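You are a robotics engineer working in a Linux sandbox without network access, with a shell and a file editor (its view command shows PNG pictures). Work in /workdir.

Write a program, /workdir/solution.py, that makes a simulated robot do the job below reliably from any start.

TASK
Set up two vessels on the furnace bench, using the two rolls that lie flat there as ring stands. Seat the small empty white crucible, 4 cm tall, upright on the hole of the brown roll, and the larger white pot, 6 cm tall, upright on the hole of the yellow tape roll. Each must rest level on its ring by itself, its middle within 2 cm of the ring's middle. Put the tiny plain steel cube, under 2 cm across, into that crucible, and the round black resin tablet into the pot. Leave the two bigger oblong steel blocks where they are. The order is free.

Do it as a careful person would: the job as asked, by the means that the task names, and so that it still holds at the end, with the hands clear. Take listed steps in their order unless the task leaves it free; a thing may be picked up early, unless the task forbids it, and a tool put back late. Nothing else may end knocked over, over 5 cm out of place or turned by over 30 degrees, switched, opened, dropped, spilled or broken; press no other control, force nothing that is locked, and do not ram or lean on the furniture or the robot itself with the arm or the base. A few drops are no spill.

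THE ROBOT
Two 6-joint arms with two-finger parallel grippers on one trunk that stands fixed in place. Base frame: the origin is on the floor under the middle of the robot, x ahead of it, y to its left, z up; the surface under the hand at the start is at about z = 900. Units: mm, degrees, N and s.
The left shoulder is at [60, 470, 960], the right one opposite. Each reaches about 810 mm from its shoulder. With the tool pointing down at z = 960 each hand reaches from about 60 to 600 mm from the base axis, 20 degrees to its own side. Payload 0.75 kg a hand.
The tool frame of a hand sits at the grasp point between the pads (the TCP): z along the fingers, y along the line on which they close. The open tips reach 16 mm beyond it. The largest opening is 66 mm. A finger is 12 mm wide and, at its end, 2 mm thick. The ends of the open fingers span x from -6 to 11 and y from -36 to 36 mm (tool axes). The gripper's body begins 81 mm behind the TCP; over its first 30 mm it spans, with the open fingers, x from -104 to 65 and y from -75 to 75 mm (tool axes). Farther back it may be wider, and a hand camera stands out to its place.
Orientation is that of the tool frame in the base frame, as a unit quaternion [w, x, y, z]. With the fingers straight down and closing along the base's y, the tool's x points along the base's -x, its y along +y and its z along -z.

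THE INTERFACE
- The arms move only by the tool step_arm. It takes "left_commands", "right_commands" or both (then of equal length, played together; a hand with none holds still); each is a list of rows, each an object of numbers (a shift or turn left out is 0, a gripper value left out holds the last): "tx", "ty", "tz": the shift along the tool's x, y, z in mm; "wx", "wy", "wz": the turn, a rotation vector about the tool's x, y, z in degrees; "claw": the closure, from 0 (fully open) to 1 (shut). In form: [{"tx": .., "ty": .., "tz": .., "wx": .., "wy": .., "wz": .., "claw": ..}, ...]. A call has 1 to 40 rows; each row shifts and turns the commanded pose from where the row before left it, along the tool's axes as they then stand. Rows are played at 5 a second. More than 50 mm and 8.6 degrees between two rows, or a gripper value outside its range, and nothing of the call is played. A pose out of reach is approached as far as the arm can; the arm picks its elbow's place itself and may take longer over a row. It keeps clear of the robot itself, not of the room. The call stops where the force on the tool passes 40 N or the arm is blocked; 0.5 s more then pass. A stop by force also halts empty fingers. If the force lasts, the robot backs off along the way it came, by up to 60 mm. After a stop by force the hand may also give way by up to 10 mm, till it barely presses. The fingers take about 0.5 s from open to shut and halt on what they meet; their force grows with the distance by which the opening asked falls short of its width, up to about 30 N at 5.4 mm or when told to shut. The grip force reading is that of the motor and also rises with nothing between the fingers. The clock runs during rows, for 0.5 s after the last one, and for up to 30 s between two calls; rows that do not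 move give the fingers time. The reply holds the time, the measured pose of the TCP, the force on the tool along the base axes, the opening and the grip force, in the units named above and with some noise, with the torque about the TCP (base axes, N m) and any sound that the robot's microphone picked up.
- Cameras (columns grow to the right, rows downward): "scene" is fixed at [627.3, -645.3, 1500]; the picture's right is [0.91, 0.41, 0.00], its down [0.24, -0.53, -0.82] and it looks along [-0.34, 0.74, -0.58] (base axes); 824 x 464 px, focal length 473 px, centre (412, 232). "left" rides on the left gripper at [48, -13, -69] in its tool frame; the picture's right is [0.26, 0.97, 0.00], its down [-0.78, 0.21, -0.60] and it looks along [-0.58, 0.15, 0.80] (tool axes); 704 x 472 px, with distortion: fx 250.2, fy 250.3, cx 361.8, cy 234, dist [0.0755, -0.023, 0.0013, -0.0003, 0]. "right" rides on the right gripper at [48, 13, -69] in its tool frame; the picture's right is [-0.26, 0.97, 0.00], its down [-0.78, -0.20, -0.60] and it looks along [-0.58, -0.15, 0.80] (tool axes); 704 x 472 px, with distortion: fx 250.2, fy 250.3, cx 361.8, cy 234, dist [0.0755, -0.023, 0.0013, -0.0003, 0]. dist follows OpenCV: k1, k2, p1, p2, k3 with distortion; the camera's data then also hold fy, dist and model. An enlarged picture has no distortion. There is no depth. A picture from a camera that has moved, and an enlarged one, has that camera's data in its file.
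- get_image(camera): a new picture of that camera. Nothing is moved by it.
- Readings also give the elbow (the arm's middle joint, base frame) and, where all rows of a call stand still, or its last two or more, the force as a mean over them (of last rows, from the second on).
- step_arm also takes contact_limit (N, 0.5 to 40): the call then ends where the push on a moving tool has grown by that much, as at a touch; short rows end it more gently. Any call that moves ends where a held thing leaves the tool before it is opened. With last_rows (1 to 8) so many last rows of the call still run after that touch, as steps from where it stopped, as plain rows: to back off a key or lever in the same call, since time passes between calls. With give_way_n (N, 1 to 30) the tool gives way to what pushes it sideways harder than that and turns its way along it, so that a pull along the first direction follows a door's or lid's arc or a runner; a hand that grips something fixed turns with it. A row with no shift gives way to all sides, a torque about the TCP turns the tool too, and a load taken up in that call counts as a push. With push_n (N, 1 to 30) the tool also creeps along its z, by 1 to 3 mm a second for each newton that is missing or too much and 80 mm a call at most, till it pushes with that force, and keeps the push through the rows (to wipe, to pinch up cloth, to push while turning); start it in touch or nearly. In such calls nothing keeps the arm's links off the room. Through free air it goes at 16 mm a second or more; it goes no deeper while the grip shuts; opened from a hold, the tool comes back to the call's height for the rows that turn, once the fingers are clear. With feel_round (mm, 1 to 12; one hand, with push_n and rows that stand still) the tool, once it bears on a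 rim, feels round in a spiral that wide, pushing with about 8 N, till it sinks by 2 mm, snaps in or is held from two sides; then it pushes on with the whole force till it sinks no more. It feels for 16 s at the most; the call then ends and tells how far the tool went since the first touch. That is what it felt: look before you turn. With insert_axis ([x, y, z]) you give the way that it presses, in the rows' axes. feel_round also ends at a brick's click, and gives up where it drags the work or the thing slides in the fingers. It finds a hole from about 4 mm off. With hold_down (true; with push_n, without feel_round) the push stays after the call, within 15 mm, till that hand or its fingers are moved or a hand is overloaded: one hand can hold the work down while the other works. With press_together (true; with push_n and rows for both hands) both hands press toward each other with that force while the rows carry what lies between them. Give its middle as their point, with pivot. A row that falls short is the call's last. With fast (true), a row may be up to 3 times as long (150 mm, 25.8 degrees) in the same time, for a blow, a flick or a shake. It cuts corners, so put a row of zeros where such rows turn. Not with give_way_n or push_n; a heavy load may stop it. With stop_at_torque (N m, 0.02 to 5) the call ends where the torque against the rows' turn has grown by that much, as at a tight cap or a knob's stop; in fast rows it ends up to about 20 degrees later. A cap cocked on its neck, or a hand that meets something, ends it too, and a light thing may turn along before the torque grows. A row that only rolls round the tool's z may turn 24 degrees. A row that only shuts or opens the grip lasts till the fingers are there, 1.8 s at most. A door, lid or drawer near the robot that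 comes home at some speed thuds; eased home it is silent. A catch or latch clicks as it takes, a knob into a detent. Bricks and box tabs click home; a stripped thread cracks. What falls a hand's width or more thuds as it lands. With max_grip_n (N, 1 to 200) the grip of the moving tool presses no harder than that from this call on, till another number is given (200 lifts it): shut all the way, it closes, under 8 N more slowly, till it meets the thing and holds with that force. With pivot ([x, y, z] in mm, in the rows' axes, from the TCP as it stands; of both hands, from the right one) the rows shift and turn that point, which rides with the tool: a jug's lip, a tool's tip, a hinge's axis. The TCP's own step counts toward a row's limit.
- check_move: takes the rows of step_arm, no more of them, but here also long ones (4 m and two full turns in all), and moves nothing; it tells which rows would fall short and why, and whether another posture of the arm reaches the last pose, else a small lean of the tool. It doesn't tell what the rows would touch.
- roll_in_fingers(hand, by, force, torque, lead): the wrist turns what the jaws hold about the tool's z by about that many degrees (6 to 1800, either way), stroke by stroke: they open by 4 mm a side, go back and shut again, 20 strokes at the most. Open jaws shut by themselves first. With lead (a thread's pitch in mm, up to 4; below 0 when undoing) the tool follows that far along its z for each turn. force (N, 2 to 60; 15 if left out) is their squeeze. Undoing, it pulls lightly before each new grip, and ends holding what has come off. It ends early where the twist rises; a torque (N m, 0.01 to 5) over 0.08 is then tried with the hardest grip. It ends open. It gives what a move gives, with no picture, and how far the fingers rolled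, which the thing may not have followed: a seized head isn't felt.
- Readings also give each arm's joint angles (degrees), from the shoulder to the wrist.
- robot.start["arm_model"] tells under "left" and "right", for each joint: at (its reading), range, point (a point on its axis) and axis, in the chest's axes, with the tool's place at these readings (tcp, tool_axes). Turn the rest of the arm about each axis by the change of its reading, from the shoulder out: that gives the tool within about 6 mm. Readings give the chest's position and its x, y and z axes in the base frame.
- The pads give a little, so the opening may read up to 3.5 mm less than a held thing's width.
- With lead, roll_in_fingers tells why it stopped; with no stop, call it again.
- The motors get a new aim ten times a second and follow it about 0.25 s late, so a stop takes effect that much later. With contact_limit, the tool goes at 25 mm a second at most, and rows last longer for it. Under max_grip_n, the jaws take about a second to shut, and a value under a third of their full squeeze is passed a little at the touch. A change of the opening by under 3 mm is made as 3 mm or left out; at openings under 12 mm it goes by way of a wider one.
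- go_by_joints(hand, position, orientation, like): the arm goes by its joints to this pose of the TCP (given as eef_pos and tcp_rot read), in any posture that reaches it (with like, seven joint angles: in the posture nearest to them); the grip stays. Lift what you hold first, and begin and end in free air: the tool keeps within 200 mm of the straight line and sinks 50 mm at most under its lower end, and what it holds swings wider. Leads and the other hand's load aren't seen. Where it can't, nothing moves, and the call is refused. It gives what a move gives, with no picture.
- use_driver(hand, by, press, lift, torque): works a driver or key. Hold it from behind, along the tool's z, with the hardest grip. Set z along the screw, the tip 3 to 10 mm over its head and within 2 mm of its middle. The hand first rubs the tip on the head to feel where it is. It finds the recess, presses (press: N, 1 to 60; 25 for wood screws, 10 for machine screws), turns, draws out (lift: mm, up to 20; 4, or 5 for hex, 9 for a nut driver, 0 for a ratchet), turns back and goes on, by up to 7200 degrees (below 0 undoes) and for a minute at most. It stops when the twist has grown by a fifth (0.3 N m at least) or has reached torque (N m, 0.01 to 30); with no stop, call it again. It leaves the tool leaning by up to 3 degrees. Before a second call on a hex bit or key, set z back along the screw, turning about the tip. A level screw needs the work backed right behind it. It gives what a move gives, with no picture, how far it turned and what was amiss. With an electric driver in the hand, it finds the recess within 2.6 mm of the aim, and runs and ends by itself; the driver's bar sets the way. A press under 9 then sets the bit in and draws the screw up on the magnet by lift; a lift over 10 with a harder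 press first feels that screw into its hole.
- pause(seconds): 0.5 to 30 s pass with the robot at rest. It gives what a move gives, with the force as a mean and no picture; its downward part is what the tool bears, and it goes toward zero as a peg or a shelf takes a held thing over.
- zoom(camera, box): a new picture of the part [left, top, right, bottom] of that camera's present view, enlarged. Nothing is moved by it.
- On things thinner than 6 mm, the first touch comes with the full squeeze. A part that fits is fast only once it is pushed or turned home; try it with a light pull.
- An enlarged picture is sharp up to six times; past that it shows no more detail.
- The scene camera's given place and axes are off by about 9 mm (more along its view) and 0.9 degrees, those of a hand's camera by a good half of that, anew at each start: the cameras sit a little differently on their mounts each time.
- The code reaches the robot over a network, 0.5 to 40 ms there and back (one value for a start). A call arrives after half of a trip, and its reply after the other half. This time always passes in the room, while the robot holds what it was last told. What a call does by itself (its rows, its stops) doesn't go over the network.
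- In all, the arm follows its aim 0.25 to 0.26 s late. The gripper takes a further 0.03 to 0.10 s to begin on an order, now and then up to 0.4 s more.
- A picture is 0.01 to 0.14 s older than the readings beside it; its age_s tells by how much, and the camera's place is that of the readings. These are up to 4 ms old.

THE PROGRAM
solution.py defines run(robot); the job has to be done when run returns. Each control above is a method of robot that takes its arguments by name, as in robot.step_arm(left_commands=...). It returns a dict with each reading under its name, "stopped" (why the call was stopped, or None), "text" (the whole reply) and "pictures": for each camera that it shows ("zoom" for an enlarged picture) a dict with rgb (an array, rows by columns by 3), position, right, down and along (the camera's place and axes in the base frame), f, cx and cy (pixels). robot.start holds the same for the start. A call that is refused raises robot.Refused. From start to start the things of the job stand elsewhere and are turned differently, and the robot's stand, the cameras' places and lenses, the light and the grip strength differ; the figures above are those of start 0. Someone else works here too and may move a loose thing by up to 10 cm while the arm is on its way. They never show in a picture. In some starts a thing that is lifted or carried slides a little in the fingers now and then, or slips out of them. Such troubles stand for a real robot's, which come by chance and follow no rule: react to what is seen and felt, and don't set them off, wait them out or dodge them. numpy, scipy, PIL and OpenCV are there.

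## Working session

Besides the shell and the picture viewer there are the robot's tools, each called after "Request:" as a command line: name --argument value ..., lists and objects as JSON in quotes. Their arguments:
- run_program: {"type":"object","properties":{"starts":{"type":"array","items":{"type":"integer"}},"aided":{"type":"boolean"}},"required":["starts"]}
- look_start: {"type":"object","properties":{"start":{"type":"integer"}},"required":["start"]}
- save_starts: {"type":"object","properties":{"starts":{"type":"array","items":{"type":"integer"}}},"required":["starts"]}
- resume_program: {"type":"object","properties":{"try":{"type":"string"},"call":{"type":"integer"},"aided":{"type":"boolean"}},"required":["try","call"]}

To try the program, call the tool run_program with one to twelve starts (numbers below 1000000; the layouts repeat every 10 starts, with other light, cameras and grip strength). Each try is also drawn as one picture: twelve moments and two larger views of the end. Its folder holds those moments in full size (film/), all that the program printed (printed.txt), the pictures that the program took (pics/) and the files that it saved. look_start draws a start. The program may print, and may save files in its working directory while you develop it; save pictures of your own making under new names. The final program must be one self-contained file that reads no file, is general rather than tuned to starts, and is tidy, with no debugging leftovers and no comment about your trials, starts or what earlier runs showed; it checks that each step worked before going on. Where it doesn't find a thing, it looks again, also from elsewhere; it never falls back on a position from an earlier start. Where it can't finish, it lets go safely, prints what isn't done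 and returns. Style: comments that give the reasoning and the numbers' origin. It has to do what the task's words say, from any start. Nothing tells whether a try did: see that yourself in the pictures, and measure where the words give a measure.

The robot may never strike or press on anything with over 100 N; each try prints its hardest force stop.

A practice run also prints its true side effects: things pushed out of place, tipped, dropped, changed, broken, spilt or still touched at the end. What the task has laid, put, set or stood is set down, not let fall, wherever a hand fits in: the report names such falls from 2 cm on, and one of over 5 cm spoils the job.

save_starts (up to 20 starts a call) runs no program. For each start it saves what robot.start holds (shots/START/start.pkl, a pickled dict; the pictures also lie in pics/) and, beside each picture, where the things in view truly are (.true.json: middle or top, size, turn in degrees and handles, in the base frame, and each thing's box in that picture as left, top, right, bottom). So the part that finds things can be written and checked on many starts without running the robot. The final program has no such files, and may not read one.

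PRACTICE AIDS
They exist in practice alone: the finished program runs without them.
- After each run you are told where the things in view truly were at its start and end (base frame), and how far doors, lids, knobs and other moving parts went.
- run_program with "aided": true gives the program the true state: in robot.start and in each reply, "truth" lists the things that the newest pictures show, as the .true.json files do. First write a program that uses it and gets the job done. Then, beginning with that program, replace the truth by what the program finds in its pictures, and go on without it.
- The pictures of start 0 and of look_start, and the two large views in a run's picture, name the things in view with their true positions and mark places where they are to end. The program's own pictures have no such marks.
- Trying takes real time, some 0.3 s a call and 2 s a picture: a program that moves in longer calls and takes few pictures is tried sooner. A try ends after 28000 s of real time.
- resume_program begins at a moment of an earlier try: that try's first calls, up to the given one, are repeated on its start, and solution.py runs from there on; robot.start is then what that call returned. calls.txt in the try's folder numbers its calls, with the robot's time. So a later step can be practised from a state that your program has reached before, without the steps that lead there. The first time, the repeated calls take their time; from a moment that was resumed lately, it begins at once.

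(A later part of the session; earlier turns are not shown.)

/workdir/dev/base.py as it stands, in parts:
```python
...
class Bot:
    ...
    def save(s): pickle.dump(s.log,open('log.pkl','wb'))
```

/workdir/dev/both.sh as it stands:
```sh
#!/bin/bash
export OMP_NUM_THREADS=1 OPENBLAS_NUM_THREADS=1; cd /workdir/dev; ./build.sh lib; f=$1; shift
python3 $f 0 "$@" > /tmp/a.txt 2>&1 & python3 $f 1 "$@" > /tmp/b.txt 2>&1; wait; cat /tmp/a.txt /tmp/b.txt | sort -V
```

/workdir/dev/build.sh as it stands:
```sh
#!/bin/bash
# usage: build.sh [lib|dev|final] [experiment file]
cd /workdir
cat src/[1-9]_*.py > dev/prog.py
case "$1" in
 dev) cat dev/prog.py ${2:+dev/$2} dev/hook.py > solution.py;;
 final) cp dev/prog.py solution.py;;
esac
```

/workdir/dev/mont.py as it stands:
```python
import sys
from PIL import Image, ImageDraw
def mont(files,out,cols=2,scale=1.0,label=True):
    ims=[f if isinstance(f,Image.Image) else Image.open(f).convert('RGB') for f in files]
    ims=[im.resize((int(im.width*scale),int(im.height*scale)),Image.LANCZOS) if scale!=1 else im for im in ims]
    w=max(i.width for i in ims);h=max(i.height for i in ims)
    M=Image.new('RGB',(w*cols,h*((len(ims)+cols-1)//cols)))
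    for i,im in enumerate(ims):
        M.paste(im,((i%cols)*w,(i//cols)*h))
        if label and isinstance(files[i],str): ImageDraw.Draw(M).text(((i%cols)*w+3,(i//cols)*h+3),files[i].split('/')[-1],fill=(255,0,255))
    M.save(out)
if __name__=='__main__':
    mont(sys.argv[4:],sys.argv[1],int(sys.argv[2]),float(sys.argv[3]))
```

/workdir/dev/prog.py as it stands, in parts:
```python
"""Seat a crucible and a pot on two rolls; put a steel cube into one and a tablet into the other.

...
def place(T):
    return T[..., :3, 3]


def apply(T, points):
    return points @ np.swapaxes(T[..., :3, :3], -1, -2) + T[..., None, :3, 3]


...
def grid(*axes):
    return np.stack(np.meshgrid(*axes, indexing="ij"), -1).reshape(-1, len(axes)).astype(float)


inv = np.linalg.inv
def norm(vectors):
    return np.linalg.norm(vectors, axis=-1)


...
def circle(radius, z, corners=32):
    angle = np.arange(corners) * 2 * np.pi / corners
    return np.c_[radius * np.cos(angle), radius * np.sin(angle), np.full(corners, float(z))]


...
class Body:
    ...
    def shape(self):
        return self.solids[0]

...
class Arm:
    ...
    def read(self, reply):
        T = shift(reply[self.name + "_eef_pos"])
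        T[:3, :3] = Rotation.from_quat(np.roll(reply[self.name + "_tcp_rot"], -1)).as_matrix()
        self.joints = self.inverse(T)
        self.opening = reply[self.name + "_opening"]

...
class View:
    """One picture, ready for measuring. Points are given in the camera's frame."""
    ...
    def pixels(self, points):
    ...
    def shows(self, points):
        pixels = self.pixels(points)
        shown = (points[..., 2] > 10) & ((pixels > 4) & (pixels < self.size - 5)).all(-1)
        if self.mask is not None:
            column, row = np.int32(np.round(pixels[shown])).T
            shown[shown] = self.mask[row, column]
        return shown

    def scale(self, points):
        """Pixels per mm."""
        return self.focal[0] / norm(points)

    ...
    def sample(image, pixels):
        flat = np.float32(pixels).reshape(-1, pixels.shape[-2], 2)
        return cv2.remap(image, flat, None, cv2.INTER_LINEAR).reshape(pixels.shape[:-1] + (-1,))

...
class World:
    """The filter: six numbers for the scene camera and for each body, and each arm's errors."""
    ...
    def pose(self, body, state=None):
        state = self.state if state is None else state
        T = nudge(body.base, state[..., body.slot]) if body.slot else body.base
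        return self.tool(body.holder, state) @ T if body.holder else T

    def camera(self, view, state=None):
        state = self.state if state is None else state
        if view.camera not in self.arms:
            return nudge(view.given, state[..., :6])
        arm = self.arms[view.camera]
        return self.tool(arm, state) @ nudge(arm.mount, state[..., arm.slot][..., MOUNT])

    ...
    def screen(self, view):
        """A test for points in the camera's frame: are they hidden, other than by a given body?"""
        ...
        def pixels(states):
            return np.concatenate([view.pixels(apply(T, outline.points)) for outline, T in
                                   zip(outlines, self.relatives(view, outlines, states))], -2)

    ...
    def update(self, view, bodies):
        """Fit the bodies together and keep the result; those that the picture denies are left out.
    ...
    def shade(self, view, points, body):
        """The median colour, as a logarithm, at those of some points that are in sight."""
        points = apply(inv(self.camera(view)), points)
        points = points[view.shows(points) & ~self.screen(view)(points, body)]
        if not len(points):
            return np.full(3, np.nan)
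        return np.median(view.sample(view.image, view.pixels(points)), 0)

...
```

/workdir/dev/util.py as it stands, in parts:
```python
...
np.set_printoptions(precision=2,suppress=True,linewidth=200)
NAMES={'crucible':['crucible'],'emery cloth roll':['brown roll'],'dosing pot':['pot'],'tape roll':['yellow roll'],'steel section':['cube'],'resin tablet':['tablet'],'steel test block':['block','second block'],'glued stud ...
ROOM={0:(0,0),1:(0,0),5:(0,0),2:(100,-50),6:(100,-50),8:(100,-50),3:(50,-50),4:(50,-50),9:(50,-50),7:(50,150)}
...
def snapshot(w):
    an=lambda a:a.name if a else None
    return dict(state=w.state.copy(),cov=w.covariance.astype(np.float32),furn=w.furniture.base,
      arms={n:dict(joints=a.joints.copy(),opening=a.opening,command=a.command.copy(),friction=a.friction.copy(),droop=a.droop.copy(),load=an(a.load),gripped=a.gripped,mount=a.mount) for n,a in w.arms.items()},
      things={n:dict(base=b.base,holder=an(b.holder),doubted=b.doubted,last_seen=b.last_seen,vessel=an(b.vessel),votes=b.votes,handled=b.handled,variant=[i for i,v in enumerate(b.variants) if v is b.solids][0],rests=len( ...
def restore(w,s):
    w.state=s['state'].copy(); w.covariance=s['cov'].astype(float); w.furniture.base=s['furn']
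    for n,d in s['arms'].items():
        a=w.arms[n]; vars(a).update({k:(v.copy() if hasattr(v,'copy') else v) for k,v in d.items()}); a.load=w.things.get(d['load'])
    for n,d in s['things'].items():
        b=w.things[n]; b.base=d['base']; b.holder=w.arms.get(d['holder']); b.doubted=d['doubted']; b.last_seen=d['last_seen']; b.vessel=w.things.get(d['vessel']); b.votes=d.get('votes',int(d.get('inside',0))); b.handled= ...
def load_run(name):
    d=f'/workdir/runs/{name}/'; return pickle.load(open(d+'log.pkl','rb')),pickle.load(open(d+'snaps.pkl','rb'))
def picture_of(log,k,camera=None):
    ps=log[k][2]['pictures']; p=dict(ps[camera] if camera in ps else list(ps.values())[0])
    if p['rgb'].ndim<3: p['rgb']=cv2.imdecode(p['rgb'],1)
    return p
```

```bash
cd /workdir/dev; cat > k3.py <<'EOF'
# collect inside-test crops with labels
from util import *
import prog as P, glob, os
from prog import *
out=[]
for d in sorted(glob.glob('/workdir/runs/01[4-8]_start*'))[int(sys.argv[1])::2]:
    n=os.path.basename(d)
    if not os.path.exists(d+'/snaps.pkl'): continue
    log,snaps=load_run(n); w=World(log[0][2]); S={s[0]:s for s in snaps}; true={}; lab={'cube':0,'tablet':0}; prev={}
    for k,(nm,kw,r) in enumerate(log):
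        now={t['name']:t for t in r.get('truth',[]) or []}; true.update(now)
        if k not in S: continue
        _,cam,pre,post,names=S[k]; restore(w,post); view=None
        for c,v,tc,tv in(('cube','crucible','steel section','crucible'),('tablet','pot','resin tablet','dosing pot')):
            C,V=w.things[c],w.things[v]
            if C.holder: lab[c]=2
            elif tc in now and tv in now: lab[c]=int(norm(np.subtract(now[tc]['centre'],now[tv]['centre']))<(17 if c=='cube' else 26))
            elif lab[c]==2: lab[c]=1 if C.vessel else 0
            if v not in names or V.base is None or lab[c]==2: continue
            view=view or View(cam,picture_of(log,k,cam)); vessel=V
            T=inv(w.camera(view))@w.pose(vessel); eye,mouth=place(inv(T)),vessel.shape.radii[-1]-vessel.shape.wall
            if eye[2]<vessel.height or view.scale(place(T))*mouth<22: continue
            points=grid(*2*[np.arange(-13,13,0.5)],[22]); inn=norm(points[:,:2])<13
            crossing=points+(eye-points)*(vessel.height-22)/(eye[2]-22); seen=apply(T,points)
            keep=(norm(crossing[:,:2])<mouth-3)&view.shows(seen)&~w.screen(view)(seen,vessel)
            if keep[inn].mean()<0.5: continue
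            px=view.pixels(seen); rim=apply(w.pose(vessel),vessel.shape.rings[-1]*[.95,.95,1])
            big=view.pixels(apply(T,grid(*2*[np.arange(-32,32,0.8)],[22])))
            out.append(dict(run=n,k=k,cam=cam,c=c,lab=lab[c],slant=np.degrees(np.arctan2(norm(eye[:2]),eye[2]-22)),scale=view.scale(place(T)),share=keep[inn].mean(),faint=view.faint,
               st=view.sample(view.strength,px[keep&inn])[:,0],im=view.sample(view.image,px[keep&inn]),rim=w.shade(view,rim,vessel),crop=np.uint8(np.clip(np.exp(view.sample(view.image,big))-25,0,255)).reshape(80,80,3),keep=keep&inn))
pickle.dump(out,open(f'/tmp/inside{sys.argv[1]}.pkl','wb')); print(len(out))
EOF
timeout 570 ./both.sh k3.py
```

```text
84
132
```

```bash
cd /workdir/dev; cat > k4.py <<'EOF'
from util import *
D=pickle.load(open('/tmp/inside0.pkl','rb'))+pickle.load(open('/tmp/inside1.pkl','rb'))
tiles=[]
for c in('cube','tablet'):
    L=[d for d in D if d['c']==c]
    for d in L: d['v']=np.percentile(d['st'],97) if c=='cube' else (np.median(d['im'],0)-d['rim']).mean()
    L.sort(key=lambda d:d['v'])
    print(c,len(L),sum(d['lab'] for d in L))
    for d in L:
        im=cv2.resize(d['crop'],(110,110)); im=np.vstack([im,np.zeros((26,110,3),np.uint8)])
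        cv2.putText(im,'%d %.2f %s s%.0f'%(d['lab'],d['v'],d['cam'][0],d['slant']),(0,121),0,.36,(0,255,0) if d['lab'] else (255,90,90),1)
        cv2.putText(im,'%s %d k%.1f'%(d['run'][1:].replace('_start','/'),d['k'],d['scale']),(0,133),0,.36,(255,255,255),1); tiles.append(im)
    tiles+=[tiles[0]*0]*(-len(tiles)%17)
Image.fromarray(np.vstack([np.hstack(tiles[i:i+17]) for i in range(0,len(tiles),17)])).save('/tmp/m.png')
EOF
python3 k4.py
```

```text
cube 129 83
tablet 87 33
```

View /tmp/m.png

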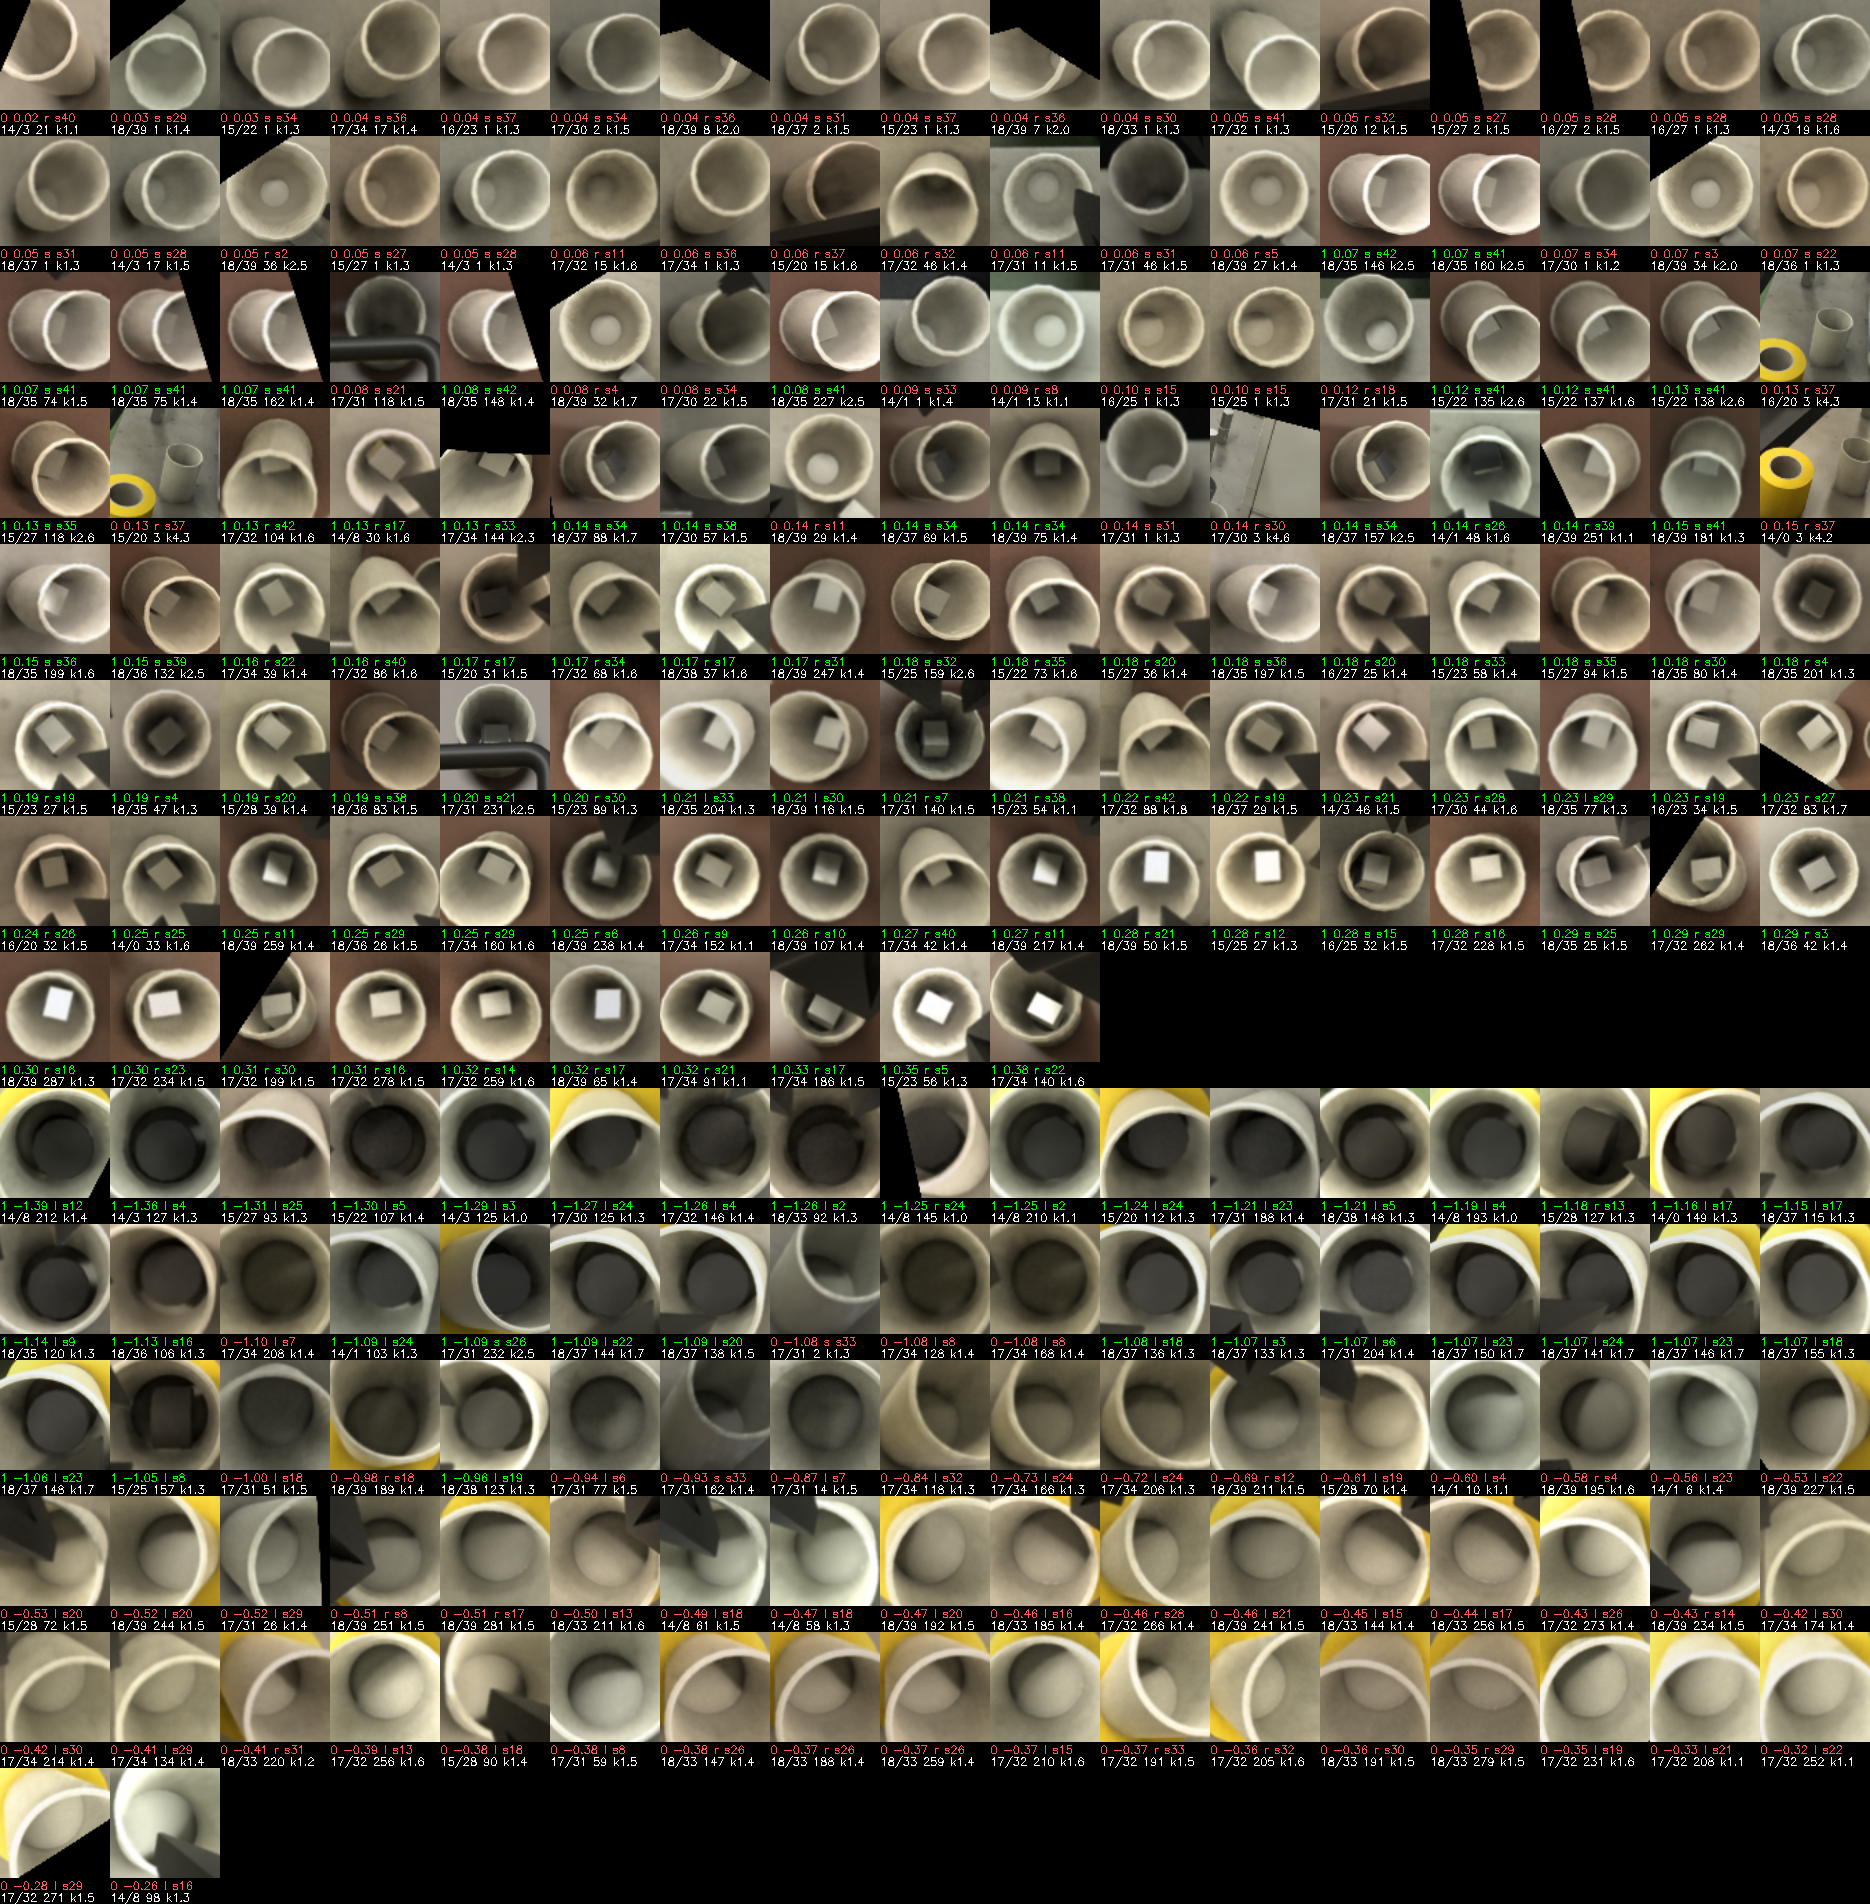

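```bash
cd /workdir/dev; cat > k5.py <<'EOF'
from util import *
import matplotlib; matplotlib.use('Agg'); import matplotlib.pyplot as plt
EOF
python3 k5.py 2>&1 | tail -1; python3 - <<'EOF'
s=open('/workdir/dev/k3.py').read()
s=s.replace("            out.append(dict(run=n,","""            def wall(z):
                r=np.interp(z,vessel.shape.heights,vessel.shape.radii)-vessel.shape.wall; p=circle(r,z,64); c=p+(eye-p)*(vessel.height-z)/(eye[2]-z); q=apply(T,p)
                ok=(norm(c[:,:2])<mouth-1.5)&view.shows(q)&~w.screen(view)(q,vessel)
                return view.sample(view.image,view.pixels(q[ok])) if ok.any() else np.full((1,3),np.nan)
            out.append(dict(walls={z:wall(z) for z in(15,20,25,30,35,45)},run=n,""")
open('/workdir/dev/k3.py','w').write(s)
EOF
timeout 570 ./both.sh k3.py; cat > k5.py <<'EOF'
from util import *
D=pickle.load(open('/tmp/inside0.pkl','rb'))+pickle.load(open('/tmp/inside1.pkl','rb'))
L=[d for d in D if d['c']=='tablet' and d['k']>3]; lab=np.array([d['lab'] for d in L])==1
lin=lambda x:np.log(np.maximum(np.exp(x)-25,1))
def rep(name,f):
    v=np.array([f(d) for d in L]); print('%-22s inside'%name,np.nanpercentile(v[lab],[0,10,50,90,100]),'empty',np.nanpercentile(v[~lab],[0,10,50,90,100]))
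    return v
med=lambda d:np.median(d['im'],0)
a=rep('vs rim',lambda d:(med(d)-d['rim']).mean())
for z in(15,20,25,30,35,45): rep('vs wall %d'%z,lambda d:(med(d)-np.median(d['walls'][z],0)).mean())
for z in(25,35,45): rep('lin vs wall %d'%z,lambda d:(lin(med(d))-lin(np.median(d['walls'][z],0))).mean())
h=rep('hue vs rim',lambda d:(lin(med(d))-lin(d['rim']))@[-.5,-.5,1])
for z in(25,35,45): h2=rep('hue vs wall %d'%z,lambda d:(lin(med(d))-lin(np.median(d['walls'][z],0)))@[-.5,-.5,1])
for d,x,y,y2 in zip(L,a,h,h2):
    if -1.12<x<-.8: print(d['lab'],d['run'],d['k'],'%.2f %.2f %.2f %.2f'%(x,y,y2,(med(d)-np.median(d['walls'][35],0)).mean()),end=' | ')
EOF
python3 k5.py
```

```text
ModuleNotFoundError: No module named 'matplotlib'
84
132
vs rim                 inside [-1.39 -1.3  -1.15 -1.07 -0.96] empty [-1.1  -0.94 -0.46 -0.35 -0.26]
vs wall 15             inside [-0.49 -0.32 -0.21  0.14  0.25] empty [-0.3  -0.21  0.13  0.27  0.37]
vs wall 20             inside [-0.63 -0.41 -0.33 -0.13  0.06] empty [-0.36 -0.25  0.11  0.22  0.3 ]
vs wall 25             inside [-0.73 -0.53 -0.42 -0.24 -0.1 ] empty [-0.46 -0.32  0.06  0.18  0.27]
vs wall 30             inside [-0.8  -0.6  -0.49 -0.35 -0.16] empty [-0.54 -0.38  0.02  0.14  0.26]
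vs wall 35             inside [-0.88 -0.68 -0.57 -0.43 -0.23] empty [-0.61 -0.43 -0.04  0.1   0.22]
vs wall 45             inside [-0.99 -0.85 -0.69 -0.5  -0.35] empty [-0.73 -0.54 -0.15  0.04  0.11]
lin vs wall 25         inside [-1.03 -0.73 -0.57 -0.32 -0.15] empty [-0.66 -0.46  0.07  0.22  0.33]
lin vs wall 35         inside [-1.2  -0.95 -0.75 -0.56 -0.33] empty [-0.86 -0.62 -0.05  0.12  0.26]
lin vs wall 45         inside [-1.34 -1.14 -0.93 -0.65 -0.5 ] empty [-1.01 -0.76 -0.18  0.05  0.13]
hue vs rim             inside [-0.15 -0.09 -0.04 -0.    0.04] empty [-0.2  -0.15 -0.09 -0.05 -0.03]
hue vs wall 25         inside [0.02 0.04 0.07 0.09 0.14] empty [-0.08  0.    0.02  0.06  0.1 ]
hue vs wall 35         inside [0.01 0.04 0.07 0.1  0.14] empty [-0.09 -0.03  0.01  0.06  0.1 ]
hue vs wall 45         inside [0.01 0.03 0.07 0.1  0.13] empty [-0.07 -0.04  0.    0.05  0.1 ]
1 018_start38 123 -0.96 -0.13 0.03 -0.53 | 1 014_start1 103 -1.09 -0.03 0.03 -0.53 | 1 015_start25 157 -1.05 -0.04 0.05 -0.41 | 0 017_start31 14 -0.87 -0.07 -0.01 -0.38 | 0 017_start31 51 -1.00 -0.11 -0.07 -0.53 | 0 017_start31 77 -0.94 -0.09 -0.04 -0.47 | 0 017_start31 162 -0.93 -0.08 -0.04 -0.42 | 1 017_start31 204 -1.07 -0.03 0.07 -0.36 | 1 017_start31 232 -1.09 0.04 0.13 -0.23 | 0 017_start34 118 -0.84 -0.08 -0.00 -0.24 | 0 017_start34 128 -1.08 -0.16 -0.07 -0.59 | 0 017_start34 168 -1.08 -0.15 -0.07 -0.61 | 0 017_start34 208 -1.10 -0.15 -0.07 -0.61 | 1 018_start37 133 -1.07 -0.07 0.08 -0.52 | 1 018_start37 136 -1.08 -0.07 0.07 -0.58 | 1 018_start37 138 -1.09 -0.07 0.08 -0.54 | 1 018_start37 141 -1.07 -0.03 0.09 -0.44 | 1 018_start37 144 -1.09 -0.06 0.10 -0.47 | 1 018_start37 146 -1.07 -0.07 0.11 -0.43 | 1 018_start37 148 -1.06 -0.07 0.10 -0.43 | 1 018_start37 150 -1.07 -0.08 0.11 -0.44 | 1 018_start37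 155 -1.07 -0.09 0.07 -0.57 | 0 018_start39 189 -0.98 -0.09 0.01 -0.44 | 
```

```bash
cd /workdir/dev; cat >> k5.py <<'EOF'
print()
W=np.array([med(d)-np.median(d['walls'][45],0) for d in L]); Rm=np.array([med(d)-d['rim'] for d in L])
for nm,X in(('wall',W),('rim',Rm)):
  for k in(0,2,4,6,8,12):
    v=X.mean(1)-k*(X[:,2]-X[:,0]); print(nm,k,'inside top',np.sort(v[lab])[-4:],'empty low',np.sort(v[~lab])[:5])
EOF
python3 k5.py | tail -12
```

```text
wall 0 inside top [-0.5  -0.45 -0.43 -0.35] empty low [-0.73 -0.72 -0.72 -0.69 -0.58]
wall 2 inside top [-0.71 -0.64 -0.57 -0.56] empty low [-0.79 -0.77 -0.76 -0.66 -0.65]
wall 4 inside top [-0.82 -0.8  -0.79 -0.69] empty low [-0.85 -0.81 -0.8  -0.76 -0.64]
wall 6 inside top [-1.   -0.98 -0.88 -0.83] empty low [-0.91 -0.87 -0.85 -0.85 -0.66]
wall 8 inside top [-1.16 -1.06 -0.97 -0.96] empty low [-0.98 -0.97 -0.9  -0.89 -0.72]
wall 12 inside top [-1.42 -1.23 -1.2  -1.13] empty low [-1.2  -1.1  -0.99 -0.99 -0.97]
rim 0 inside top [-1.07 -1.06 -1.05 -0.96] empty low [-1.1  -1.08 -1.08 -1.   -0.98]
rim 2 inside top [-0.95 -0.95 -0.92 -0.75] empty low [-1.02 -1.   -0.99 -0.96 -0.91]
rim 4 inside top [-0.82 -0.77 -0.73 -0.53] empty low [-0.95 -0.94 -0.92 -0.9  -0.85]
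rim 6 inside top [-0.7  -0.62 -0.51 -0.32] empty low [-0.91 -0.88 -0.83 -0.82 -0.81]
rim 8 inside top [-0.56 -0.47 -0.28 -0.11] empty low [-0.89 -0.81 -0.77 -0.75 -0.73]
rim 12 inside top [-0.24 -0.17  0.17  0.32] empty low [-0.85 -0.68 -0.66 -0.59 -0.55]
```

```bash
cd /workdir/dev; python3 - <<'EOF'
from util import *
D=pickle.load(open('/tmp/inside0.pkl','rb'))+pickle.load(open('/tmp/inside1.pkl','rb'))
print([(round(np.percentile(d['st'],97),2),round(d['share'],2)) for d in D if d['c']=='cube' and d['lab'] and np.percentile(d['st'],97)<0.145].__repr__().replace('np.float32','').replace('np.float64',''))
log,snaps=load_run('018_start33')
print([ (t['centre'],t['tilt']) for r in log[18:30] for t in r[2].get('truth',[]) or [] if t['name']=='crucible'][:2])
print([ (k,t['centre'],t['tilt']) for k,r in enumerate(log) if k>100 for t in r[2].get('truth',[]) or [] if t['name']=='resin tablet'][:8])
log,snaps=load_run('018_start39')
for n in('crucible','steel section'): print([ (k,t['centre'],t['tilt']) for k,r in enumerate(log) if 60<k<130 for t in r[2].get('truth',[]) or [] if t['name']==n][:5])
EOF
cd ../runs; awk '$1>=104 && $1<=112' 018_start33/trace.txt | cut -c1-180;  awk '$1>=63 && $1<=79 || $1>=107 && $1<=112' 018_start39/trace.txt | grep -v MOVE| cut -c1-180; python3 ../dev/mont.py /tmp/m.png 3 0.8 018_start33/o107_*.jpg 018_start33/o108_*.jpg 018_start33/o141_*.jpg 018_start39/o065_*.jpg 018_start39/o068_*.jpg 018_start39/o111_*.jpg
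```

```text
[((0.13), (0.68)), ((0.14), (0.59)), ((0.13), (0.51)), ((0.14), (0.94)), ((0.13), (0.98)), ((0.12), (0.52)), ((0.12), (0.52)), ((0.13), (0.52)), ((0.13), (0.71)), ((0.07), (0.52)), ((0.07), (0.52)), ((0.07), (0.51)), ((0.08), (0.51)), ((0.07), (0.51)), ((0.07), (0.51)), ((0.08), (0.53)), ((0.14), (0.69)), ((0.14), (0.69)), ((0.14), (0.69)), ((0.14), (0.74)), ((0.14), (0.58))]
[([436.0, -270.0, 919.0], 84), ([436.0, -270.0, 919.0], 84)]
[(101, [431.0, 270.0, 915.0], 180), (102, [431.0, 269.0, 915.0], 180), (103, [427.0, 268.0, 938.0], 180), (104, [427.0, 268.0, 938.0], 180), (105, [165.0, 4.0, 57.0], 1), (106, [184.0, 6.0, 57.0], 0), (107, [184.0, 6.0, 57.0], 0), (108, [184.0, 6.0, 57.0], 0)]
[(61, [381.0, -456.0, 920.0], 0), (62, [381.0, -456.0, 920.0], 0), (63, [381.0, -456.0, 920.0], 0), (64, [381.0, -456.0, 920.0], 0), (65, [381.0, -456.0, 920.0], 0)]
[(61, [380.0, -456.0, 913.0], 13), (62, [380.0, -456.0, 913.0], 13), (63, [380.0, -456.0, 913.0], 13), (64, [380.0, -456.0, 913.0], 13), (65, [380.0, -456.0, 913.0], 13)]
104 LOOK left 250 pot 0.92/276; stud 0.65/153 | new [] | dtool [-0. 0. 0.1 0. -0.1 0.]
104  true pot [422.0, 266.0, 953.0] tilt 0 z [923.0, 983.0] est [418.1 270.2 954.3] lean 0.7
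104  held [0.6 -0. -1.5 0.8 1.1 0.7]
106 ## DROP pot [464. 42. 967.]
106 MOVE left 17 to [473.9 43.4 1012.9] az -0 t 46 miss [-15.8 -1.2 -1.4 0.2 -0.2 -0.4] q [69. 42. 61. -73.] F 8 
106 ## injected
106 ## the pot has slipped out of the fingers
107 MOVE left 10 to [425.6 42.2 1042.7] az -0 t 46 miss [0.6 0. -5.1 0.6 0.1 0.3] q [70. 42. 66. -73.] F 13 
108 LOOK scene 2068 yellow 0.97/287; brown 0.98/354; second 0.82/112 | new ['pot'] | dtool 
108  INSIDE tablet 0 votes 0
108 ## right hand: the pot to the yellow roll
109 MOVE left 17 to [220. 470.1 1120.] az 0 t 0 miss [-1. 2.8 -0.8 -0.8 -0.2 0.1] q [110. -3. 105. 2.] F 12 
110 CLAW right 66.0 -> 65.8 0.0
111 MOVE right 30 to [342.3 37.1 969.9] az 169 t 43 miss [0. 3.8 -2.5 0.3 -0.6 -0.4] q [66. -41. 68. -74.] F 8 
112 LOOK right 250 yellow 0.95/124; pot 0.65/272; second 0.70/189 | new [] | dtool [-1.7 0.3 -2.6 0. 0.3 0.3]
112  true pot [392.0, 37.0, 929.0] tilt 89 z [886.0, 971.0] est [388.2 39.1 930.1] lean 86.3
112  INSIDE tablet 0 votes 0
63 LOOK scene 1536 tablet 0.98/96; block 0.74/112; second 0.92/78 | new [] | dtool 
65 LOOK right 250 tablet 0.76/112; block 0.90/128 | new ['crucible', 'cube'] | dtool [0. -1. 0.6 0.4 0.4 -0.1]
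65 ## right hand: the cube to the crucible
66 CLAW right 26.0 -> 25.8 0.0
68 LOOK right 250 cube 0.30/60? | new [] | dtool [0. 0. 0. -0. -0. 0.]
69 LOOK scene 1622 brown 0.92/103; tablet 0.91/101; block 0.79/118 | new [] | dtool 
69 ## the cube is not where it was
70 LOOK right 250 cube 0.30/60? | new [] | dtool [-0. 0. -0. -0. 0. 0.]
71 LOOK scene 1718 brown 0.95/39; tablet 0.86/107; block 0.78/125 | new [] | dtool 
73 LOOK right 250 crucib 1.00/67; tablet 0.78/36; block 0.83/124 | new [] | dtool [-0.7 -0.9 0. 0.2 -0.5 -0.]
75 LOOK right 250 crucib 0.84/148; block 0.77/96 | new [] | dtool [-0.2 0.1 -0. 0.2 0.1 0.1]
77 LOOK right 250 brown 0.85/61; crucib 0.38/29; second 0.64/84; cube 0.00/13? | new [] | dtool [-0.3 1.6 -0.7 -0.1 0.4 -0.2]
79 LOOK right 250 crucib 0.82/57; tablet 0.55/98; block 0.91/70 | new [] | dtool [0.4 0.3 0.9 -0.1 -0.3 -0.1]
79 ## right hand: the crucible to the brown roll
107 LOOK right 250 yellow 0.97/133; brown 0.98/165; pot 0.91/105; crucib 1.00/89; second 0.67/85 | new [] | dtool [0.4 1.8 0.4 -0.1 0. -0.1]
109 LOOK right 250 yellow 0.97/40; brown 0.85/260; pot 0.72/78; crucib 0.92/116 | new [] | dtool [0.7 0.9 0.1 -0. 0.1 0.]
111 LOOK right 250 tablet 0.57/70; block 0.71/95; second 0.83/18; cube 0.50/8 | new [] | dtool [-0. 0.9 0.3 -0.1 0.1 -0.2]
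111 ## no way is seen to bring the cube to the crucible; looking closerTraceback (most recent call last):
  File "/workdir/runs/../dev/mont.py", line 13, in <module>
    mont(sys.argv[4:],sys.argv[1],int(sys.argv[2]),float(sys.argv[3]))
    ~~~~^^^^^^^^^^^^^^^^^^^^^^^^^^^^^^^^^^^^^^^^^^^^^^^^^^^^^^^^^^^^^^
  File "/workdir/runs/../dev/mont.py", line 4, in mont
    ims=[f if isinstance(f,Image.Image) else Image.open(f).convert('RGB') for f in files]
                                             ~~~~~~~~~~^^^
    fp = builtins.open(filename, "rb")
FileNotFoundError: [Errno 2] No such file or directory: '018_start33/o107_*.jpg'
```

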